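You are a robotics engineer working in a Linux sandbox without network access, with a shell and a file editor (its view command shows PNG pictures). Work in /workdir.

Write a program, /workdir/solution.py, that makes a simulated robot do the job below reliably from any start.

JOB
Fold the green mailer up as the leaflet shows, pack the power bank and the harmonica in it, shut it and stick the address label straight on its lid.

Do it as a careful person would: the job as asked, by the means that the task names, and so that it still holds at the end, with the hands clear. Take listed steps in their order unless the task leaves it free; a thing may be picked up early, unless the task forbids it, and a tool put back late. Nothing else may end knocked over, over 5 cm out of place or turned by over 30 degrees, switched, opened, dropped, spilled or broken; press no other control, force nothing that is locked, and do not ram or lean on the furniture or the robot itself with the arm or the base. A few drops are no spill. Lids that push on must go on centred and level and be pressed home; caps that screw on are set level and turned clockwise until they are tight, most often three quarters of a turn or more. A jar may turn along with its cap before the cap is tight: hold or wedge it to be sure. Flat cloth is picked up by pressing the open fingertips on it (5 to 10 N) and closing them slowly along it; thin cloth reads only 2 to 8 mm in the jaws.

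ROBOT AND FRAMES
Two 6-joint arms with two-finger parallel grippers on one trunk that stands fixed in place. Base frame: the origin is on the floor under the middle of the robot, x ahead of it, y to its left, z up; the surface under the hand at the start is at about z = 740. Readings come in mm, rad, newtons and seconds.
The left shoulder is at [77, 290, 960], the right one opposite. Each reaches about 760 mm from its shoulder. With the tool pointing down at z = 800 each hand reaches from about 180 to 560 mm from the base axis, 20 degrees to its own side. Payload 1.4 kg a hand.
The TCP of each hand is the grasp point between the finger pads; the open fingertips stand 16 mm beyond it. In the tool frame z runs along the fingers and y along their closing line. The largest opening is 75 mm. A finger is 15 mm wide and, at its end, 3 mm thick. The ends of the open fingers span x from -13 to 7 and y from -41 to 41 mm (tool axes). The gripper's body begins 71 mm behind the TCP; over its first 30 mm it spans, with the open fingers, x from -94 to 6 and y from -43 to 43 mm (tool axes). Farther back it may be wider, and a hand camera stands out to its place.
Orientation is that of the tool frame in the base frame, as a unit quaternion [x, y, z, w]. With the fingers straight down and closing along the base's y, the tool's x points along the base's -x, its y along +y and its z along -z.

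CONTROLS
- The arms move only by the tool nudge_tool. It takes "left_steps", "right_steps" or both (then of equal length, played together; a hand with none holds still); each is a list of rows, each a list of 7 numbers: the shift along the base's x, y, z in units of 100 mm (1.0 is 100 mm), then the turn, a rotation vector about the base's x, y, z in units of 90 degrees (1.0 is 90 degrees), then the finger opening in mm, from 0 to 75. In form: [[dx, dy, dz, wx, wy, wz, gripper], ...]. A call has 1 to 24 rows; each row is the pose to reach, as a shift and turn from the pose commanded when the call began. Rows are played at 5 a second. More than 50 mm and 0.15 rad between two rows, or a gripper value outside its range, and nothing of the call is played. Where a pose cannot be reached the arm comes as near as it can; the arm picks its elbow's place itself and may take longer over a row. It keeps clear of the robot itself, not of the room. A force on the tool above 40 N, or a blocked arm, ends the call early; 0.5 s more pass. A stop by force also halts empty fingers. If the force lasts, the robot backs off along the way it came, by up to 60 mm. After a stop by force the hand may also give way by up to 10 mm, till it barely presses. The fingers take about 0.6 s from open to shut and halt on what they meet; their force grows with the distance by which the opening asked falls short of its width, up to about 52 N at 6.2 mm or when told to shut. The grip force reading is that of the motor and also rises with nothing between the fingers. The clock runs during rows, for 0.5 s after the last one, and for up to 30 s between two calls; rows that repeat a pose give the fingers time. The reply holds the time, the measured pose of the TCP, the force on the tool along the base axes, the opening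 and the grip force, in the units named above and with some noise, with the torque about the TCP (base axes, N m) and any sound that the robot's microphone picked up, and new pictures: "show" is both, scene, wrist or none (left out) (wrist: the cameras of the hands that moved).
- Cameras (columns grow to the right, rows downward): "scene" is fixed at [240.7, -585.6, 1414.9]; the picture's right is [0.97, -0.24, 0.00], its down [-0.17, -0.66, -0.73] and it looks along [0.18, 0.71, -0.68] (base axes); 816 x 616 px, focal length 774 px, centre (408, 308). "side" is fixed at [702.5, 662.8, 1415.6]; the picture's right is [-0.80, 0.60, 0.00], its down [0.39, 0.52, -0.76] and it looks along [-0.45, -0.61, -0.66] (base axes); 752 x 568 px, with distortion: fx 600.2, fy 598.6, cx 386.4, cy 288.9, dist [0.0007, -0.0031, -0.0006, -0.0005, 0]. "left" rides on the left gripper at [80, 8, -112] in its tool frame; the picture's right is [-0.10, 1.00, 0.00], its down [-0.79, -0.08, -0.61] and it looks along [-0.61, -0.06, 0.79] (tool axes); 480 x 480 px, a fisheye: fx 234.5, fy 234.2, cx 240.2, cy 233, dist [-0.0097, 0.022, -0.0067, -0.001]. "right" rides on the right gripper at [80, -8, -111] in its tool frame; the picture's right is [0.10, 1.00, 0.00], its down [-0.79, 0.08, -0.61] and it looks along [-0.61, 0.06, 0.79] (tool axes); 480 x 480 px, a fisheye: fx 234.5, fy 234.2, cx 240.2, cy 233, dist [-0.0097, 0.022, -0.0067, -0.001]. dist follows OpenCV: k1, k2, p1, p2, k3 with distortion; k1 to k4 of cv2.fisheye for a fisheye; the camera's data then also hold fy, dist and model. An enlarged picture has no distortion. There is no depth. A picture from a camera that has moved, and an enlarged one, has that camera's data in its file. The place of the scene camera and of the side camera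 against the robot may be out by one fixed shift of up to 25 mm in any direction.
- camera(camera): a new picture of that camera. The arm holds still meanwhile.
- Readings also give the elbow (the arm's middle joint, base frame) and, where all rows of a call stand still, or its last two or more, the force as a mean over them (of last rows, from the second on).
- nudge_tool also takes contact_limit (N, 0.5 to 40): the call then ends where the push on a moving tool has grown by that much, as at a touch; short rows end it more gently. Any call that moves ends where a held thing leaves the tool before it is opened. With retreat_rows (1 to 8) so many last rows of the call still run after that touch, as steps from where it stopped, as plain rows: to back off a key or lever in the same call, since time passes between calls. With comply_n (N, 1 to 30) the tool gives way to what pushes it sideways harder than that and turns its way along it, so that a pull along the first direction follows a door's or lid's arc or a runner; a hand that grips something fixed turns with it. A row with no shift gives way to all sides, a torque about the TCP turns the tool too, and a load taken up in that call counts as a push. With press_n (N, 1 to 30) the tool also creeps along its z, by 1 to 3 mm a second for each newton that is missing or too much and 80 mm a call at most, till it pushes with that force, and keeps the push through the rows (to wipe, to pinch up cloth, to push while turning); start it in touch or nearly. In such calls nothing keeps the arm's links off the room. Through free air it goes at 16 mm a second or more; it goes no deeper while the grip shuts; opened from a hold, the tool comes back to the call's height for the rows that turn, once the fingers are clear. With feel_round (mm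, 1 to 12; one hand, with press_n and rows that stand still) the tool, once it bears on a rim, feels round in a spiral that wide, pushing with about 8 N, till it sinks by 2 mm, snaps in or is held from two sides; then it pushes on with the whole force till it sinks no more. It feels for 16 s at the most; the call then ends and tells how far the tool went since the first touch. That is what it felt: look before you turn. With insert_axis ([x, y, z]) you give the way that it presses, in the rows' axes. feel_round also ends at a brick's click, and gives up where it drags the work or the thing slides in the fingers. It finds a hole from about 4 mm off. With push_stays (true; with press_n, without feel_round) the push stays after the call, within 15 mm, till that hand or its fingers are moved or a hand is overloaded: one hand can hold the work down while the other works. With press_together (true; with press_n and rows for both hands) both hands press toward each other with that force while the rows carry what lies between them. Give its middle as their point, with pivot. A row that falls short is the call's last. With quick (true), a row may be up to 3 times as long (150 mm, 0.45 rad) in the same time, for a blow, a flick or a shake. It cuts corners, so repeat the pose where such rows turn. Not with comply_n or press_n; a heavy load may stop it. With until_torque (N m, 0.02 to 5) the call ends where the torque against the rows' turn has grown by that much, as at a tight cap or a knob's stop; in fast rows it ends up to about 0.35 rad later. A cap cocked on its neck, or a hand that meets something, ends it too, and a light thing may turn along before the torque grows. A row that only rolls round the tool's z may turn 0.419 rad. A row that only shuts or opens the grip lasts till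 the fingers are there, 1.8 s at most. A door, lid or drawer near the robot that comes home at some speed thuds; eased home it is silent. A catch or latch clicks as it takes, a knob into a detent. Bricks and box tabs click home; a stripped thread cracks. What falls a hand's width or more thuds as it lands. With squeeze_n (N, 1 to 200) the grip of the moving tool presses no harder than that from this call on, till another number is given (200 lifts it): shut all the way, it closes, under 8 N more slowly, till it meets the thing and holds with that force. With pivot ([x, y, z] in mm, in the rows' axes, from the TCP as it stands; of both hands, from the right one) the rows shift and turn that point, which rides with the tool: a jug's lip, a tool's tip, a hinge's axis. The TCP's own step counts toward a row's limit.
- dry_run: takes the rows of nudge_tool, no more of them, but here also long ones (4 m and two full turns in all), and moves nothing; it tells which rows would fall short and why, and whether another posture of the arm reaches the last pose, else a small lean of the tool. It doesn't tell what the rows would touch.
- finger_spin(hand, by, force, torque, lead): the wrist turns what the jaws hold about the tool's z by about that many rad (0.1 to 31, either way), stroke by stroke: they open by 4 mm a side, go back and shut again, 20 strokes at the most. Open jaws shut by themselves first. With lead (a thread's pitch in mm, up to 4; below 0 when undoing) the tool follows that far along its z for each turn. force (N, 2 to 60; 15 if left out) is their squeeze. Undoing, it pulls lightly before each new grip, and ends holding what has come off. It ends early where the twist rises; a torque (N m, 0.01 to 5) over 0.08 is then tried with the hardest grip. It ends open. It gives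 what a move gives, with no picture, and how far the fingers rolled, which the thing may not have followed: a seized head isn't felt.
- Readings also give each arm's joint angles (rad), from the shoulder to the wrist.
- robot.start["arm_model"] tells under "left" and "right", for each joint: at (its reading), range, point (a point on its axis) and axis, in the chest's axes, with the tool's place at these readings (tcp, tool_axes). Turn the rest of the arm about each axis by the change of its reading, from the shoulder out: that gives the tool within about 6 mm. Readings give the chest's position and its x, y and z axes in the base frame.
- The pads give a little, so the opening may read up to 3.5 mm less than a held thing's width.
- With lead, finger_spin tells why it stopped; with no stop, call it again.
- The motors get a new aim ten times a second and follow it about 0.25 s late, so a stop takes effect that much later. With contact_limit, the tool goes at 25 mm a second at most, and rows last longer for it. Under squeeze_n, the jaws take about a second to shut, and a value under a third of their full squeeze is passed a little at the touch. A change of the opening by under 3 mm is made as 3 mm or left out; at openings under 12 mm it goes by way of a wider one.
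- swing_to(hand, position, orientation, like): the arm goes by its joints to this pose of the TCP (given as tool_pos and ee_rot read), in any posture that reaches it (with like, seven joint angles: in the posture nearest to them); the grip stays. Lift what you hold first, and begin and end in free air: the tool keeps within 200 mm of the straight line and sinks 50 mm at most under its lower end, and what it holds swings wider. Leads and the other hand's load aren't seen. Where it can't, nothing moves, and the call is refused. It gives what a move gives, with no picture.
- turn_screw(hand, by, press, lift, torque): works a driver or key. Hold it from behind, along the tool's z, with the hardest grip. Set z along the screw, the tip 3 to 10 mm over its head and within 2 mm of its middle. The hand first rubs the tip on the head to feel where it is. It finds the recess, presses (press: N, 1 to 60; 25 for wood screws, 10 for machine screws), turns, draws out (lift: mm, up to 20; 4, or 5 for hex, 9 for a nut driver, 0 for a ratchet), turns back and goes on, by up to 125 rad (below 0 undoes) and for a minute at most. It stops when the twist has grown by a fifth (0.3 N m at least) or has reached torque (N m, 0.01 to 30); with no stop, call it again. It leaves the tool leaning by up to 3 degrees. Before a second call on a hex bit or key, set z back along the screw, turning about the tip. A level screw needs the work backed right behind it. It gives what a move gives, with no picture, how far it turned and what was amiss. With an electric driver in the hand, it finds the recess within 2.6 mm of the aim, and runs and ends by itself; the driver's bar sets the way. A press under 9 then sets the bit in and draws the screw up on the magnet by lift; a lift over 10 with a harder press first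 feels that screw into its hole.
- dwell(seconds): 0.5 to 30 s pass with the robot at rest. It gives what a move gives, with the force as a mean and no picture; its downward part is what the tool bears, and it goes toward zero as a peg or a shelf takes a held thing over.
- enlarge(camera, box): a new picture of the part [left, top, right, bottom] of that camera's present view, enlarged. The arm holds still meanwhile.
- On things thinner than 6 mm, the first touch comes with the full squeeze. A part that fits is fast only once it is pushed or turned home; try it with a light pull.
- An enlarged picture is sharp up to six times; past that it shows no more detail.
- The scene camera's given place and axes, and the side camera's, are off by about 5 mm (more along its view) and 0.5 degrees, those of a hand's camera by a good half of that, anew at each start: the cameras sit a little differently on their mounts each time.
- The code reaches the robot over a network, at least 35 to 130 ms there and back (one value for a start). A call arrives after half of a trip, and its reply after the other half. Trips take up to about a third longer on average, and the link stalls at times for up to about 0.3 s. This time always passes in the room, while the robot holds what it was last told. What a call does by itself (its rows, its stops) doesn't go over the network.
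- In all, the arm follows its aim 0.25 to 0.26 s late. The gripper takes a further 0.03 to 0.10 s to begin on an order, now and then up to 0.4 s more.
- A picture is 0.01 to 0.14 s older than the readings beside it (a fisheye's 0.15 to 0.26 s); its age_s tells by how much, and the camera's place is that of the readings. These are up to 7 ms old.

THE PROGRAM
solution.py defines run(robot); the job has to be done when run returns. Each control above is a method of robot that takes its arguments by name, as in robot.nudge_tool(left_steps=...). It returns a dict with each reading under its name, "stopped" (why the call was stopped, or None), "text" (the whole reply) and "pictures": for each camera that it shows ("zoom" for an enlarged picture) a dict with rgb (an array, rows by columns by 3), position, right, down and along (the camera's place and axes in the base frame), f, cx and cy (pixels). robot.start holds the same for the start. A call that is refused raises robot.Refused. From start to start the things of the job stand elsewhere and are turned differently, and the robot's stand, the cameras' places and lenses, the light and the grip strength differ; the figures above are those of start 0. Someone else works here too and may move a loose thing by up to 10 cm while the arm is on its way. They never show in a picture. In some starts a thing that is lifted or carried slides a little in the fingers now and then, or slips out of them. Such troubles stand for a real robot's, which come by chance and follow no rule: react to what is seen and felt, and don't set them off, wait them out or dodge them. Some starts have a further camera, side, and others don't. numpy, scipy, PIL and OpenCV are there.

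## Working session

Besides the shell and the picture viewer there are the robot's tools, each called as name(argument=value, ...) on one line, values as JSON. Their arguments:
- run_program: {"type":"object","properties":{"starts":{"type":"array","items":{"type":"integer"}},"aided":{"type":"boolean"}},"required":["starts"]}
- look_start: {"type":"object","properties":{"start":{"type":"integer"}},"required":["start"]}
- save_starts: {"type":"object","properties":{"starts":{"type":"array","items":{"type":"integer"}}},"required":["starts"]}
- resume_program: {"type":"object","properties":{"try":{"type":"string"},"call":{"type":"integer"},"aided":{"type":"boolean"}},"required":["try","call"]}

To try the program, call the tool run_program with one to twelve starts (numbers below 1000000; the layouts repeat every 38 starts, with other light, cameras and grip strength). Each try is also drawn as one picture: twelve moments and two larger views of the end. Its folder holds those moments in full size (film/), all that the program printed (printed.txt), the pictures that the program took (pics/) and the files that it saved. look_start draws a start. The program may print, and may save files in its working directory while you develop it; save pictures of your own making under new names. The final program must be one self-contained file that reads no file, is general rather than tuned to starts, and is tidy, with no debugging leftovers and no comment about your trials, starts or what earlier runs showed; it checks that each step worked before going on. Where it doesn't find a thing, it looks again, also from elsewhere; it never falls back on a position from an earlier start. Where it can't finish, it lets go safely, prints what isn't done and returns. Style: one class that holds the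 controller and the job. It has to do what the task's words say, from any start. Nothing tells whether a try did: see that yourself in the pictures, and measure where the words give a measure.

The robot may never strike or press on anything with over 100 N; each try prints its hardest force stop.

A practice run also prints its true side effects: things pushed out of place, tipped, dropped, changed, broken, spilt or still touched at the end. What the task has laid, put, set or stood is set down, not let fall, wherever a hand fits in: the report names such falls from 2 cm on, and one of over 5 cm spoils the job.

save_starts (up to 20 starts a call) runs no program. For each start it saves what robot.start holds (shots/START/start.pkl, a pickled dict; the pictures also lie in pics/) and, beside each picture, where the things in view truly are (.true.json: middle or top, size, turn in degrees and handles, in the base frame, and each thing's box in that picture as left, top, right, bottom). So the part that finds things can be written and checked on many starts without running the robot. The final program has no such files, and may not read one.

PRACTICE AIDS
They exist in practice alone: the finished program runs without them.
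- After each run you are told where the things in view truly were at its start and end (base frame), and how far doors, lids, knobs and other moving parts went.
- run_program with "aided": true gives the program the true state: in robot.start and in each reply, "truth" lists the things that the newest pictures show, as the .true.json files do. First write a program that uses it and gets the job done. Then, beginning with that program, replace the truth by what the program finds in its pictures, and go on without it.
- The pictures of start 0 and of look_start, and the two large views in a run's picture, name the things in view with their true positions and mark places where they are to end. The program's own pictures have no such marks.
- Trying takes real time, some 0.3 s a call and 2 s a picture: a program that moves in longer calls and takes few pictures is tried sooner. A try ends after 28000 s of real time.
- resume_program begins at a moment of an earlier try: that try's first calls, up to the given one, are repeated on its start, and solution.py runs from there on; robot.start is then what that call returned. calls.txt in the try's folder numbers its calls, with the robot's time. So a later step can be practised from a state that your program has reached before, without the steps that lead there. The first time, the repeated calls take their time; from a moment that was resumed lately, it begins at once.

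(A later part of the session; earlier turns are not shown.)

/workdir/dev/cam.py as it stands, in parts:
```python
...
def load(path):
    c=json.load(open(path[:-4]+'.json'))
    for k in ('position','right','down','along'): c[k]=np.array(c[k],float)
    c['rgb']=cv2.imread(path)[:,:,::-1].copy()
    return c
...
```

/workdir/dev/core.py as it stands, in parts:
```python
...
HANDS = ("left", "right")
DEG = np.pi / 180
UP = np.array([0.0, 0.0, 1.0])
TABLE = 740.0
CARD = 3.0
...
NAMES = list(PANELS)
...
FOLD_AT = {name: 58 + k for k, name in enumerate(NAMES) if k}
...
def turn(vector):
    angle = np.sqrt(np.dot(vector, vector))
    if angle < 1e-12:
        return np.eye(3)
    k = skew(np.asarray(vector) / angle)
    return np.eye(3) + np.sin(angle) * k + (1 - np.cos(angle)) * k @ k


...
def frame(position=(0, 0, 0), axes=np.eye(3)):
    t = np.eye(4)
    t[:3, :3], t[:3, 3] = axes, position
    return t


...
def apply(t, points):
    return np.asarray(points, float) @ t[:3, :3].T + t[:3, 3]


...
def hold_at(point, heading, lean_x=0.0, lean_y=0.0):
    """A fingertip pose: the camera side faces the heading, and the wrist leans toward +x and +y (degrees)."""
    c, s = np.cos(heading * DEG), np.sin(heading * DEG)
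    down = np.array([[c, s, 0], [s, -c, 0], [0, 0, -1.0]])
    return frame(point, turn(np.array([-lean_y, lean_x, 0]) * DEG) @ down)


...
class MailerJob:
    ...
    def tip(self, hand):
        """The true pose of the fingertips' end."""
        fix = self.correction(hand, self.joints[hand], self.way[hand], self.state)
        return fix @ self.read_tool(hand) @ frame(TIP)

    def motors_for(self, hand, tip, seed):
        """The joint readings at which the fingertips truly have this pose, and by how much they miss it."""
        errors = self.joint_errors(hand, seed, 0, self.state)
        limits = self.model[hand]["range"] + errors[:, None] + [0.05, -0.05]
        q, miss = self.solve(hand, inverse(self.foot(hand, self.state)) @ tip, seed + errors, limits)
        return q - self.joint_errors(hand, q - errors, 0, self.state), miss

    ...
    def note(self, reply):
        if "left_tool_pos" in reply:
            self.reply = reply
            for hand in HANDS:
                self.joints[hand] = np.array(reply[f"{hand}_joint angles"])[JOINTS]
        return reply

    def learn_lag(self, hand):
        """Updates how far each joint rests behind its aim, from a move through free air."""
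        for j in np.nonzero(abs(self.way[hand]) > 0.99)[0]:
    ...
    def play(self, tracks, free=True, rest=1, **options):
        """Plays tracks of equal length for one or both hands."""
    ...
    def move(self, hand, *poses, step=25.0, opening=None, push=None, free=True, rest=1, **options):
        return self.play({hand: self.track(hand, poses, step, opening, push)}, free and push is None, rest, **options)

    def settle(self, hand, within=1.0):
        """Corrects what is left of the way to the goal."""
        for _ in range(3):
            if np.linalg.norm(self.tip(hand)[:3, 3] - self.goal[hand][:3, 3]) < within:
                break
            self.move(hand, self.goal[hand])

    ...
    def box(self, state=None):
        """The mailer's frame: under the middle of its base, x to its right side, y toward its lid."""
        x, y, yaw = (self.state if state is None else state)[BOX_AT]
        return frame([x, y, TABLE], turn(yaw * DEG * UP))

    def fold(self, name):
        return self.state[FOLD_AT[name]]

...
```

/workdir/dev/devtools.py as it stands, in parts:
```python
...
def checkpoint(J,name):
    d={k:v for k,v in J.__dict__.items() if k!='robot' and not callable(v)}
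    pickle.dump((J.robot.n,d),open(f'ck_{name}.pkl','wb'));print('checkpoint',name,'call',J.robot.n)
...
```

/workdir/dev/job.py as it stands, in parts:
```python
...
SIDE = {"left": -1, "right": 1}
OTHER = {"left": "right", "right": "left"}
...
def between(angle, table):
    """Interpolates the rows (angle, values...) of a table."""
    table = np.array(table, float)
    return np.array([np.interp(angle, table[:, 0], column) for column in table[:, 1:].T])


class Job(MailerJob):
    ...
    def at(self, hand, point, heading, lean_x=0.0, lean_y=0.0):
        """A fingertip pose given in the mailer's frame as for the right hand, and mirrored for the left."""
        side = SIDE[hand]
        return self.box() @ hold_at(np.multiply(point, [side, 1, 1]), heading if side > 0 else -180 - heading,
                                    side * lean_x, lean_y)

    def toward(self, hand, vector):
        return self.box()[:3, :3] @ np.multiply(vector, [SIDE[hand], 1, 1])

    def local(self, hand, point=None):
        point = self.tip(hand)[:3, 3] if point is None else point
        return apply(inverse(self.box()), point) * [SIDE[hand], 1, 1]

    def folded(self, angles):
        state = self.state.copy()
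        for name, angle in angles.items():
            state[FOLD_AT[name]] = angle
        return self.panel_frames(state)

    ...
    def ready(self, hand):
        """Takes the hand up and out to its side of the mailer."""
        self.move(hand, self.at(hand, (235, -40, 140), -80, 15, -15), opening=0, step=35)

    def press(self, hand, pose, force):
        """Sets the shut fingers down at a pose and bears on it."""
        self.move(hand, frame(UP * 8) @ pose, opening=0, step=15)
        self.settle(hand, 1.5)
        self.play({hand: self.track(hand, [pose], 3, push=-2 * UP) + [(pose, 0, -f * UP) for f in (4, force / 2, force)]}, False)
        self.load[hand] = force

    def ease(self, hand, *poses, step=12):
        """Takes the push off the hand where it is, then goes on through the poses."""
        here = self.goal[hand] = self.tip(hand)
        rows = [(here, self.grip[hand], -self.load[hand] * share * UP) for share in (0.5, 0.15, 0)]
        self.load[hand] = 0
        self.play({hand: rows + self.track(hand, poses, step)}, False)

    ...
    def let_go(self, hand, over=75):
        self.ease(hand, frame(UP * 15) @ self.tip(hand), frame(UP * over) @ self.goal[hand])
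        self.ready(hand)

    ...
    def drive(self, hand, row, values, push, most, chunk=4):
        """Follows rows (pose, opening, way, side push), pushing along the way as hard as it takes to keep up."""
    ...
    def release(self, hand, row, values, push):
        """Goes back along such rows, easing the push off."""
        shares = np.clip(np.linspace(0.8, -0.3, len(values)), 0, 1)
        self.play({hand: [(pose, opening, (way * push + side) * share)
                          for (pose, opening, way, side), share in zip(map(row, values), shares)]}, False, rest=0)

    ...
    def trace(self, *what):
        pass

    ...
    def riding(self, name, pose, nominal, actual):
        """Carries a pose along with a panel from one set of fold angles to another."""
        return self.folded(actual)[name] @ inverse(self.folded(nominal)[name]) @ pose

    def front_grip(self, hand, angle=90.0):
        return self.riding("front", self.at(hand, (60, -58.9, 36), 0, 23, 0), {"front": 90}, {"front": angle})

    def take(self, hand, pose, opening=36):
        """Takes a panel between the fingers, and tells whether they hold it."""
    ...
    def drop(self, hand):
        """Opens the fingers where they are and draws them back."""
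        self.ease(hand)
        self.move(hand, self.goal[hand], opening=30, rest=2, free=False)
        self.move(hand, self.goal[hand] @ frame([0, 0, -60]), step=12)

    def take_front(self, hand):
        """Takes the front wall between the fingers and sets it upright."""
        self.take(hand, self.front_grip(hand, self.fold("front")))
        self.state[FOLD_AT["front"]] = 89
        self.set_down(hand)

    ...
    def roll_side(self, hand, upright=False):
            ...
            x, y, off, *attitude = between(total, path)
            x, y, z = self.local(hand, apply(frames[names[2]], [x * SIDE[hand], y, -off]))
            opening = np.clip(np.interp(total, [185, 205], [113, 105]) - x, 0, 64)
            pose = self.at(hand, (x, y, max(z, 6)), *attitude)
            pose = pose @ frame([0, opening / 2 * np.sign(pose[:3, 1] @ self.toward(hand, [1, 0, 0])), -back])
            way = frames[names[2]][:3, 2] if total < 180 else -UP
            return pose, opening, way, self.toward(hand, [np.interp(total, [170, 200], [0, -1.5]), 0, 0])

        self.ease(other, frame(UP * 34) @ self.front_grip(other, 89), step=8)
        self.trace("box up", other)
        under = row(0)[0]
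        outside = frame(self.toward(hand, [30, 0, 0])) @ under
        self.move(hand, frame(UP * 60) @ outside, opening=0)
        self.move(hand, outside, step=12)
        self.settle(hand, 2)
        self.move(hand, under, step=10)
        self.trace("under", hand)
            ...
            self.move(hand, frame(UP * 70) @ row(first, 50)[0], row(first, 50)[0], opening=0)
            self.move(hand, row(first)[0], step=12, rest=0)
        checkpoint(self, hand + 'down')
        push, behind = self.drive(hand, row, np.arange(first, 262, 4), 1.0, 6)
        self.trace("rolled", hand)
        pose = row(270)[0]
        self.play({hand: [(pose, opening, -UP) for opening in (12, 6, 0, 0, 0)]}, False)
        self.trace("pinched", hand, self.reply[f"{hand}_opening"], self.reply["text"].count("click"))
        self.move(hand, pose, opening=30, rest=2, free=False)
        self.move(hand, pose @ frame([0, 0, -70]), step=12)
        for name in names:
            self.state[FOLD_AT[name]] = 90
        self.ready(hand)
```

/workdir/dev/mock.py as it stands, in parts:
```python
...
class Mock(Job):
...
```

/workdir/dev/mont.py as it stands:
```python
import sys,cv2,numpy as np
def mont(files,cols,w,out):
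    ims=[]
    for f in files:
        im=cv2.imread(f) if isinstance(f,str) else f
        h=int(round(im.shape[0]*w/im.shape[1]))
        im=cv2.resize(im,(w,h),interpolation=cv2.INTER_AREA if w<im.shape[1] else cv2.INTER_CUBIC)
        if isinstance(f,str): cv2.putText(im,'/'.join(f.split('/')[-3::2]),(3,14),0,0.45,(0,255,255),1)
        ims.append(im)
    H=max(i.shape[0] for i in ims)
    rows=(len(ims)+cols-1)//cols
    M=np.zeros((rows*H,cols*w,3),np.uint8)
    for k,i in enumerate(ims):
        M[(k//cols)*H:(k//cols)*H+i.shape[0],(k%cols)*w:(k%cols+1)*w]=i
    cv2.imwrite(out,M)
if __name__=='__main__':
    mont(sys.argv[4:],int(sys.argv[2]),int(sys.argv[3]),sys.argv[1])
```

```bash
cd /workdir; grep -a -E "^#2[6-7]|^checkpoint left" runs/051_start29/printed.txt | cut -c1-150; grep -a -A2 "checkpoint leftdown" runs/051_start29/printed.txt | tail -2 | cut -c1-1300; ls runs/051_start29/pics; python3 dev/mont.py view/a.png 2 500 runs/051_start29/pics/*zoom.png $(ls runs/051_start29/pics/*left.png | tail -2)
```

```text
#266 taken 2.2 err [ 0.6  0.8 -2.8] {Lwing:21,Rfrontear:88,front:91,Rbackear:88,Lbackear:87,back:77}
#267 wing back err [  1.3 -10.0  -1.4] {Lwing:-12,Rfrontear:88,front:91,Rbackear:88,Lbackear:87,back:80}
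#273 box up err [ 1.7 -0.9 -4.5] {Rfrontear:88,front:77,Rbackear:88,back:77,Lfrontear:91,Rwing:10,lid:-13,box:(2,-4,0,13)}
#276 under err [ 6.6  0.1 -2.9] {Rfrontear:88,front:79,Louter:3,Rbackear:88,Lfrontear:91,Lbackear:86,back:77,box:(8,-4,0,11)}
#277 box down err [10.1 -6.2 -2.0] {Linner:3,Rfrontear:88,Ltop:4,front:91,Louter:4,Rbackear:88,Lfrontear:91,back:77,Lbackear:86,box:(8,-5,-1,0)}
checkpoint leftdown call 294
   32 -1.5 1.0 {Linner:1,Ltop:2,Louter:34,Lbackear:87,back:87,box:(6,-4,0,0)};   52 -1.7 0.7 {Linner:4,Ltop:4,Louter:48};   68 1.1 0.4 {Linner:6,Ltop:7,Louter:58};   84 -0.3 0.6 {Louter:75,Lbackear:88};   100 -0.2 0.6 {Linner:5,Ltop:6,Louter:87,Lbackear:89};   116 2.2 0.5 {Linner:8,Ltop:10,Louter:90,Lbackear:90};   132 1.4 0.9 {Linner:13,Ltop:26};   148 0.5 1.2 {Linner:14,Ltop:47};   164 0.5 1.3 {Ltop:66,Linner:13};   180 0.4 1.4 {Ltop:86,Linner:11};   196 2.3 1.4 {Ltop:98,Linner:10};   212 6.1 1.8 {Linner:19,Ltop:99};   228 3.2 2.9 {Linner:38};   244 0.4 3.5 {Linner:55,Ltop:98};   260 3.3 3.6 {Linner:79,Louter:89,Ltop:86,Lfrontear:90,Lbackear:89};   260 4.2 4.2 {Linner:80,Ltop:85};   260 4.1 4.9 {};   260 4.0 5.7 {Linner:81};   260 3.9 6.0 {Linner:82,Ltop:84};#314 rolled err [-6.9  3.9  3.9] {Linner:82,Louter:89,Ltop:84,Lfrontear:90,Lbackear:89,Rfrontear:88,front:91,Rbackear:88,back:87,box:(6,-4,0,0)}
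#316 pinched 8.6 0 err [-5.4  4.8  4.9] {Linner:110,Louter:90,Ltop:70,Lfrontear:90,Lbackear:90,Rfrontear:88,front:91,Rbackear:88,back:87,box:(6,-4,0,0)}
310_left.json
310_left.png
365_zoom.json
365_zoom.png
367_zoom.json
367_zoom.png
371_left.json
371_left.png
376_left.json
376_left.png
```

View /workdir/view/a.png

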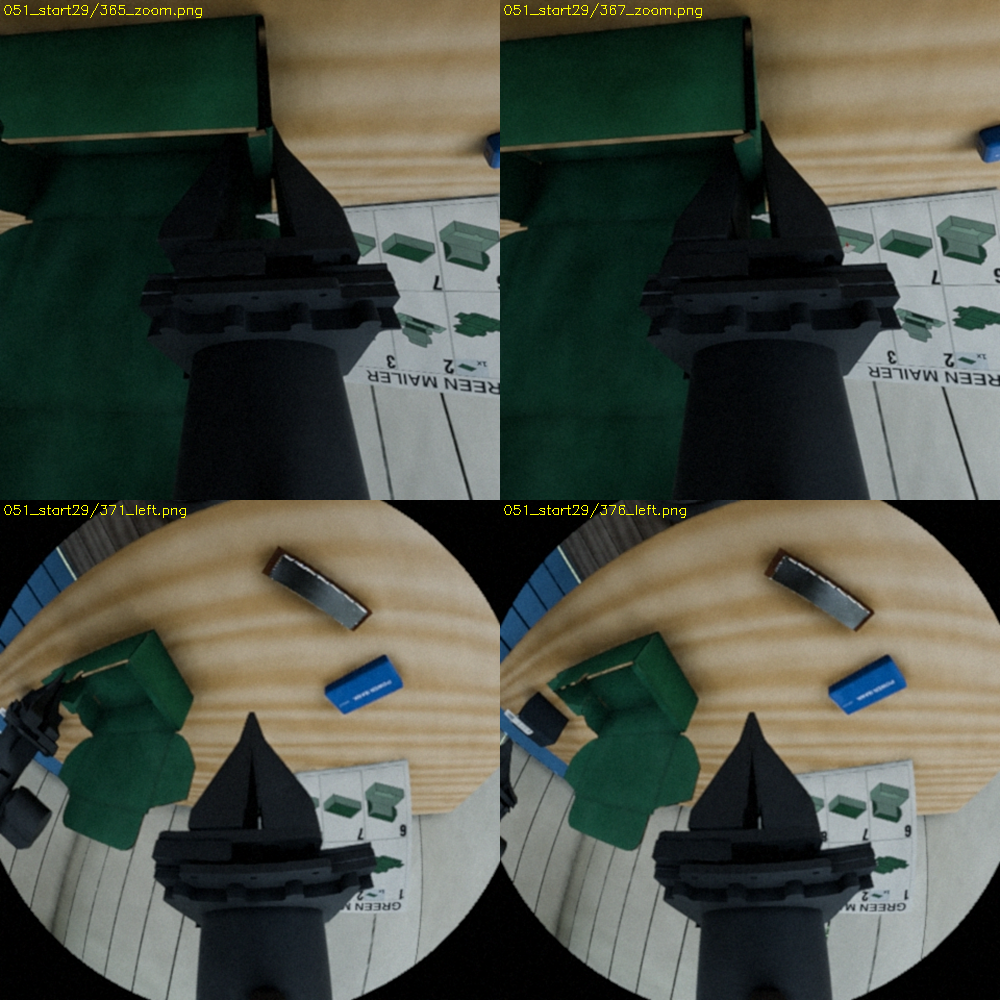

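```bash
cd /workdir
python3 - <<'E'
s=open('dev/core.py').read()
s=s.replace('''            self.reply = reply
            for hand in HANDS:
''','''            self.reply = reply
            for line in reply.get("text", "").split("\\n"):
                if re.search("sound|click|thud|crack", line):
                    print("SOUND", reply["t"], line[:90])
            for hand in HANDS:
''')
open('dev/core.py','w').write(s)
s=open('dev/job.py').read()
s=s.replace("self.ease(other, frame(UP * 34) @ self.front_grip(other, 89), step=8)","self.ease(other, frame(UP * 40) @ self.front_grip(other, 89), step=8)")
i=s.index('        self.move(hand, pose, opening=30, rest=2, free=False)\n        self.move(hand, pose @ frame([0, 0, -70]), step=12)\n        for name in names')
s=s[:i]+'''        wall = self.local(hand)[0]
        self.move(hand, pose, opening=26, rest=2, free=False)
        self.move(hand, pose @ frame([0, 0, -60]), step=12)
        for name in names:
            self.state[FOLD_AT[name]] = 90
        self.seat(hand, wall)

    def seat(self, hand, wall=100):
        self.move(hand, self.at(hand, (wall, 0, 85), -90, 0, -24), opening=0, step=12, rest=2)
        self.press(hand, self.at(hand, (wall, 0, 63), -90, 0, -24), 20)
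        self.trace("seated", hand)
        self.let_go(hand, 45)

    def pack(self, hand, centre, yaw, width, place, place_yaw, lean):
        """Takes a thing across its width and lays it in the mailer."""
        def pose(point, heading):
            return frame(point) @ hold_at((0, 0, 0), heading) @ frame(axes=turn(np.array([0, -lean, 0]) * DEG))

        def margin(pose):
            q, miss = self.motors_for(hand, pose, self.joints[hand])
            limits = self.model[hand]["range"]
            return min((q - limits[:, 0]).min(), (limits[:, 1] - q).min()) / DEG - miss

        pick = max((pose([*centre, TABLE + 5], yaw + flip) for flip in (0, 180)), key=margin)
        lay = pose(apply(self.box(), [*place, CARD + 6]), self.state[58] + place_yaw)
        self.move(hand, frame(UP * 110) @ pick, frame(UP * 40) @ pick, opening=72)
        self.settle(hand, 2)
        self.move(hand, pick, step=10)
        self.play({hand: [(pick, opening, None) for opening in (width + 8, width, 0, 0, 0)]}, False)
        self.trace("gripped", hand, self.reply[f"{hand}_opening"], margin(pick), margin(lay))
        self.move(hand, frame(UP * 110) @ pick, step=20, free=False, rest=0)
        self.move(hand, frame(UP * 100) @ lay, frame(UP * 70) @ lay, free=False)
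        self.settle(hand, 2)
        self.move(hand, frame(UP * 10) @ lay, step=12, free=False, rest=0)
        self.move(hand, lay, step=3, push=-2 * UP)
        self.trace("laid", hand, self.reply[f"{hand}_opening"])
        self.move(hand, lay, opening=width + 12, rest=2, free=False)
        self.move(hand, frame(UP * 90) @ lay, step=12)

    def fold_tuck(self, hand):
        """Turns the tuck flap over between the fingers, then squeezes it toward the lid."""
        def pose(lid, tuck):
            return self.riding("tuck", self.at(hand, (30, 58.9, 205), 0, 10, 0), {"lid": 0, "tuck": 0}, {"lid": lid, "tuck": tuck})

        def row(angle, back=0.0):
            x, y, z = self.local(hand, apply(self.folded({"lid": 0, "tuck": angle})["tuck"], [30 * SIDE[hand], 273, -2]))
            opening = np.clip(np.interp(angle, [90, 115], [68, 60]) - y, 0, 70)
            way = self.folded({"lid": 0, "tuck": min(angle, 90)})["tuck"][:3, 2] * (angle < 125)
            return self.at(hand, (x, y + opening / 2, z + back), 0, 10, 0), opening, way, 0

        self.take(hand, pose(self.fold("lid"), self.fold("tuck")), 60)
        self.move(hand, *[pose(-angle / 10, angle) for angle in range(0, 101, 10)], step=10, free=False)
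        self.trace("tuck turned", hand)
        self.move(hand, *[pose(0, angle) for angle in range(85, 49, -12)], step=12, free=False)
        self.drop(hand)
        self.trace("tuck free", hand)
        self.move(hand, row(45, 40)[0], opening=row(45)[1])
        self.move(hand, row(45)[0], step=10, rest=0)
        push, behind = self.drive(hand, row, np.arange(50, 141, 5), 0.5, 5)
        self.trace("tuck squeezed", hand, self.reply[f"{hand}_opening"])
        self.release(hand, row, np.arange(130, 64, -9), push)
        self.move(hand, row(65, 50)[0], step=12, free=False)
        self.state[FOLD_AT["tuck"]] = 78
        self.trace("tuck free", hand)
        self.ready(hand)

    def fold_wing(self, hand):
        """Rolls a wing onto the lid with one finger while the other backs the lid, and pinches the crease."""
        name = f"{hand} wing"

        def row(angle, back=0.0):
            frames = self.folded({name: angle})
            off, *attitude = between(angle, [(0, 6, 0, 52, 0), (70, 4, 0, 56, 0), (100, 2, 0, 58, 0), (180, 1.5, 0, 58, 0)])
            x, y, z = self.local(hand, apply(frames[name], [126 * SIDE[hand], 168, -off]))
            opening = np.clip(np.interp(angle, [95, 125], [68, 60.4]) - y, 0, 64)
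            way = frames[name][:3, 2] if angle < 100 else self.toward(hand, [-1, 0, 0])
            return self.at(hand, (x, y + opening / 2, z), *attitude) @ frame([0, 0, -back]), opening, way, 0

        first = self.fold(name) - 20
        self.move(hand, row(first, 60)[0], opening=0)
        self.move(hand, row(first)[0], step=12, rest=0)
        push, behind = self.drive(hand, row, np.arange(first + 6, 165, 6), 0.5, 6)
        self.trace("wing rolled", hand)
        self.play({hand: [(row(170)[0], opening, None) for opening in (6, 0, 0, 0, 0)]}, False)
        self.trace("wing pinched", hand, self.reply[f"{hand}_opening"])
        self.release(hand, row, np.arange(150, 85, -9), 0)
        self.move(hand, row(87, 60)[0], step=15, free=False)
        self.state[FOLD_AT[name]] = 95
        self.trace("wing free", hand)
        self.ready(hand)

    def shut(self, hand):
        """One hand brings the lid down while the other first stops the mailer and then steers the tuck flap in."""
        other = OTHER[hand]

        def on_lid(angle):
            frames = self.folded({"lid": angle})
            attitude = between(angle, [(0, -90, 52, -2), (30, -90, 40, -5), (60, -90, 25, -5), (90, -90, 15, -10)])
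            point = self.local(other, apply(frames["lid"], [50 * SIDE[other], 205, -4]))
            return self.at(other, point, *attitude), 0, frames["lid"][:3, 2], 0

        def on_tuck(angle, lid=54):
            frames = self.folded({"lid": lid, "tuck": angle})
            point = self.local(hand, apply(frames["tuck"], [40 * SIDE[hand], 268, -4]))
            return self.at(hand, point, 0, 22, -36), 0, frames["tuck"][:3, 2], 0

        stop = self.at(hand, (20, -66, 0), 0, 30, -36)
        self.move(hand, frame(UP * 90 + self.toward(hand, [0, -25, 0])) @ stop, frame(UP * 20) @ stop, opening=0)
        self.press(hand, stop, 8)
        first = self.fold("lid") - 12
        self.move(other, on_lid(first)[0] @ frame([0, 0, -110]), opening=0)
        self.move(other, on_lid(first)[0], step=15, rest=0)
        down, behind = self.drive(other, on_lid, np.linspace(first, 54, 17)[1:], 1, 6)
        self.trace("lid half", other, down, behind)
        first = self.fold("tuck") - 14
        self.ease(hand, frame(self.toward(hand, [0, -22, 20])) @ stop, frame(self.toward(hand, [0, -8, 0])) @ on_tuck(first)[0])
        self.move(hand, on_tuck(first)[0], step=8, rest=0)
        push, behind = self.drive(hand, on_tuck, np.linspace(first, 114, 13)[1:], 0.5, 6)
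        self.trace("tuck in", hand, push, behind)
        checkpoint(self, 'tuckin')
        for lid in (57, 60, 63, 66, 69):
            rows = {other: (on_lid(lid), down), hand: (on_tuck(114 - max(0, lid - 62), lid), push)}
            self.play({key: [(row[0], 0, row[2] * force)] for key, (row, force) in rows.items()}, False, rest=0)
            self.trace("", hand, lid)
        self.move(hand, self.tip(hand) @ frame([0, 0, -50]), step=12, free=False)
        self.trace("tuck left", hand)
        down, behind = self.drive(other, on_lid, np.arange(72, 94, 3), down, 14)
        self.trace("lid down", other, down, behind)
        self.load[other] = down
        self.state[FOLD_AT["lid"]] = self.state[FOLD_AT["tuck"]] = 90
        self.let_go(other, 60)
        self.ready(hand)
        self.trace("lid free", other)
'''
open('dev/job.py','w').write(s)
E
cat > dev/m1.py <<'E'
from mock import *
import job;job.checkpoint=lambda *a:0
for x,y in((392,60),):
    print(x);J=Mock(x,y);J.reply=dict(J.reply,text='')
    class R:
        def dwell(s,**k):pass
    J.robot=R()
    for n in NAMES[1:]:J.state[FOLD_AT[n]]=0 if n in('lid','tuck') or 'wing' in n else 90
    J.pack('left',(446,327),-57,46,(-44,3),-90,25);J.pack('left',(325,286),-133,28,(36,3),-135,10);J.ready('left')
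    J.fold_tuck('right');J.take_front('left');J.fold_wing('right');J.drop('left');J.ready('left');J.state[FOLD_AT['left wing']]=95
    J.shut('right')
E
cd dev; python3 m1.py | grep -v feeder
```

```text
392
  pack:415 l:tuck -8 ([-85,0,-81],[89,13,110])
  pack:417 l:lid 2 ([-85,-36,-81],[44,3,19])
  pack:420 l:left top 2 ([-6,41,-62],[44,3,9])
  pack:420 l:left inner 1 ([-6,41,-62],[44,3,9])
  pack:420 l:left wing 2 ([-85,46,-81],[44,3,9])
  pack:415 l:lid -10 ([-69,24,-81],[-36,3,79])
  pack:415 l:tuck -10 ([-85,36,-95],[39,-17,111])
  pack:415 l:right wing -1 ([-85,0,-81],[-36,3,79])
  pack:417 l:tuck -29 ([-84,4,-182],[-36,3,31])
  pack:420 l:back 3 ([-48,30,-54],[-36,3,9])
  ready:55 l:tuck -10 ([-85,12,-81],[-2,-2,104])
  fold_tuck:434/take:288 reach -29 ('r',[38,59,279])
  fold_tuck:434/take:288 J4 3 ('r',[87,34,244])
  fold_tuck:434/take:292 r:tuck -3 ([5,-1,-26],[30,59,205])
  fold_tuck:435 reach -35 ('r',[30,57,205])
  fold_tuck:437 r:platform -5 [30,28,177]
  fold_tuck:442/drive:128 reach -39 ('r',[30,45,193])
  fold_tuck:442/drive:128 r:lid 5 ([2,-23,-28],[30,41,155])
  fold_tuck:442/drive:128 r:lid -1 ([-4,-20,-28],[30,44,146])
  fold_tuck:445 reach -41 ('r',[30,45,212])
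  take_front:304/take:292 l:front -1 ([2,-4,-28],[60,-59,36])
  fold_wing:463 l:front -1 ([2,4,-28],[230,-30,141])
  fold_wing:464 r:right wing -4 ([-27,4,-28],[122,76,111])
  fold_wing:465/drive:128 r:lid 3 ([-27,-22,-28],[81,45,111])
  fold_wing:465/drive:128 r:lid 0 ([-30,-21,-45],[69,47,111])
  fold_wing:465/drive:128 r:tuck -9 ([-48,23,-54],[69,47,111])
  fold_wing:467 r:lid -4 ([-37,-10,-54],[59,56,111])
  drop:298/ease:69 l:front -1 ([2,4,-28],[60,-60,36])
  shut:492/press:59 r:platform -13 [20,-66,8]
  shut:495 l:lid -8 ([-2,8,-45],[50,81,145])
  shut:495 l:tuck -6 ([0,-6,-36],[50,81,145])
  shut:495 l:left wing -8 ([-2,8,-45],[50,81,145])
  shut:496/drive:128 r:tuck 1 ([-20,-36,-81],[50,-10,114])
  shut:499/ease:69 leaned 3 ('r',[20.0,-88.0,20.0])
  shut:499/ease:69 l:tuck -11 ([-46,-12,-62],[20,-66,0])
  shut:499/ease:69 r:platform -20 [20,-73,7]
  shut:508 l:left wing -10 ([-46,12,-62],[44,-60,71])
```

```bash
cd /workdir; ls dev; wc -l dev/*.py; cat solution.py
```

```text
__pycache__
cam.py
core.py
devtools.py
fits005.pkl
fits007.pkl
flat.py
job.py
kin.py
lay.py
leaf.py
m1.py
mock.py
mont.py
o1.py
opt.py
summ.py
t1.py
t10.py
t11.py
t12.py
t2.py
t3.py
t4.py
t5.py
t6.py
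t7.py
t8.py
t9.py
   27 dev/cam.py
  588 dev/core.py
   99 dev/devtools.py
   51 dev/flat.py
  516 dev/job.py
   38 dev/kin.py
   18 dev/lay.py
    3 dev/leaf.py
   11 dev/m1.py
   54 dev/mock.py
   17 dev/mont.py
   11 dev/o1.py
   57 dev/opt.py
   11 dev/summ.py
    7 dev/t1.py
   20 dev/t10.py
   18 dev/t11.py
   17 dev/t12.py
   18 dev/t2.py
   16 dev/t3.py
   28 dev/t4.py
   33 dev/t5.py
   22 dev/t6.py
   35 dev/t7.py
   18 dev/t8.py
   16 dev/t9.py
 1749 total
import sys
sys.path.insert(0,'/workdir/dev')
from job import *
from devtools import *
def run(robot):
    J=devjob('/workdir/runs/050_start29/ck_e.pkl')(robot)
    J.shots=('rolled','pinched');J.state[FOLD_AT['left wing']]=20
    J.quiet=False
    J.straighten_wing('left');J.ready('left')
    J.roll_side('left',True);J.look('left');J.sync('side');checkpoint(J,'f')
    if J.fold('left top')<80:return
    J.drop('right');J.ready('right');J.look('left');J.sync('free')
    J.take_front('left');J.straighten_wing('right');J.ready('right')
    J.roll_side('right');J.drop('left');J.ready('left');J.look('left');J.sync('side');checkpoint(J,'g')
```

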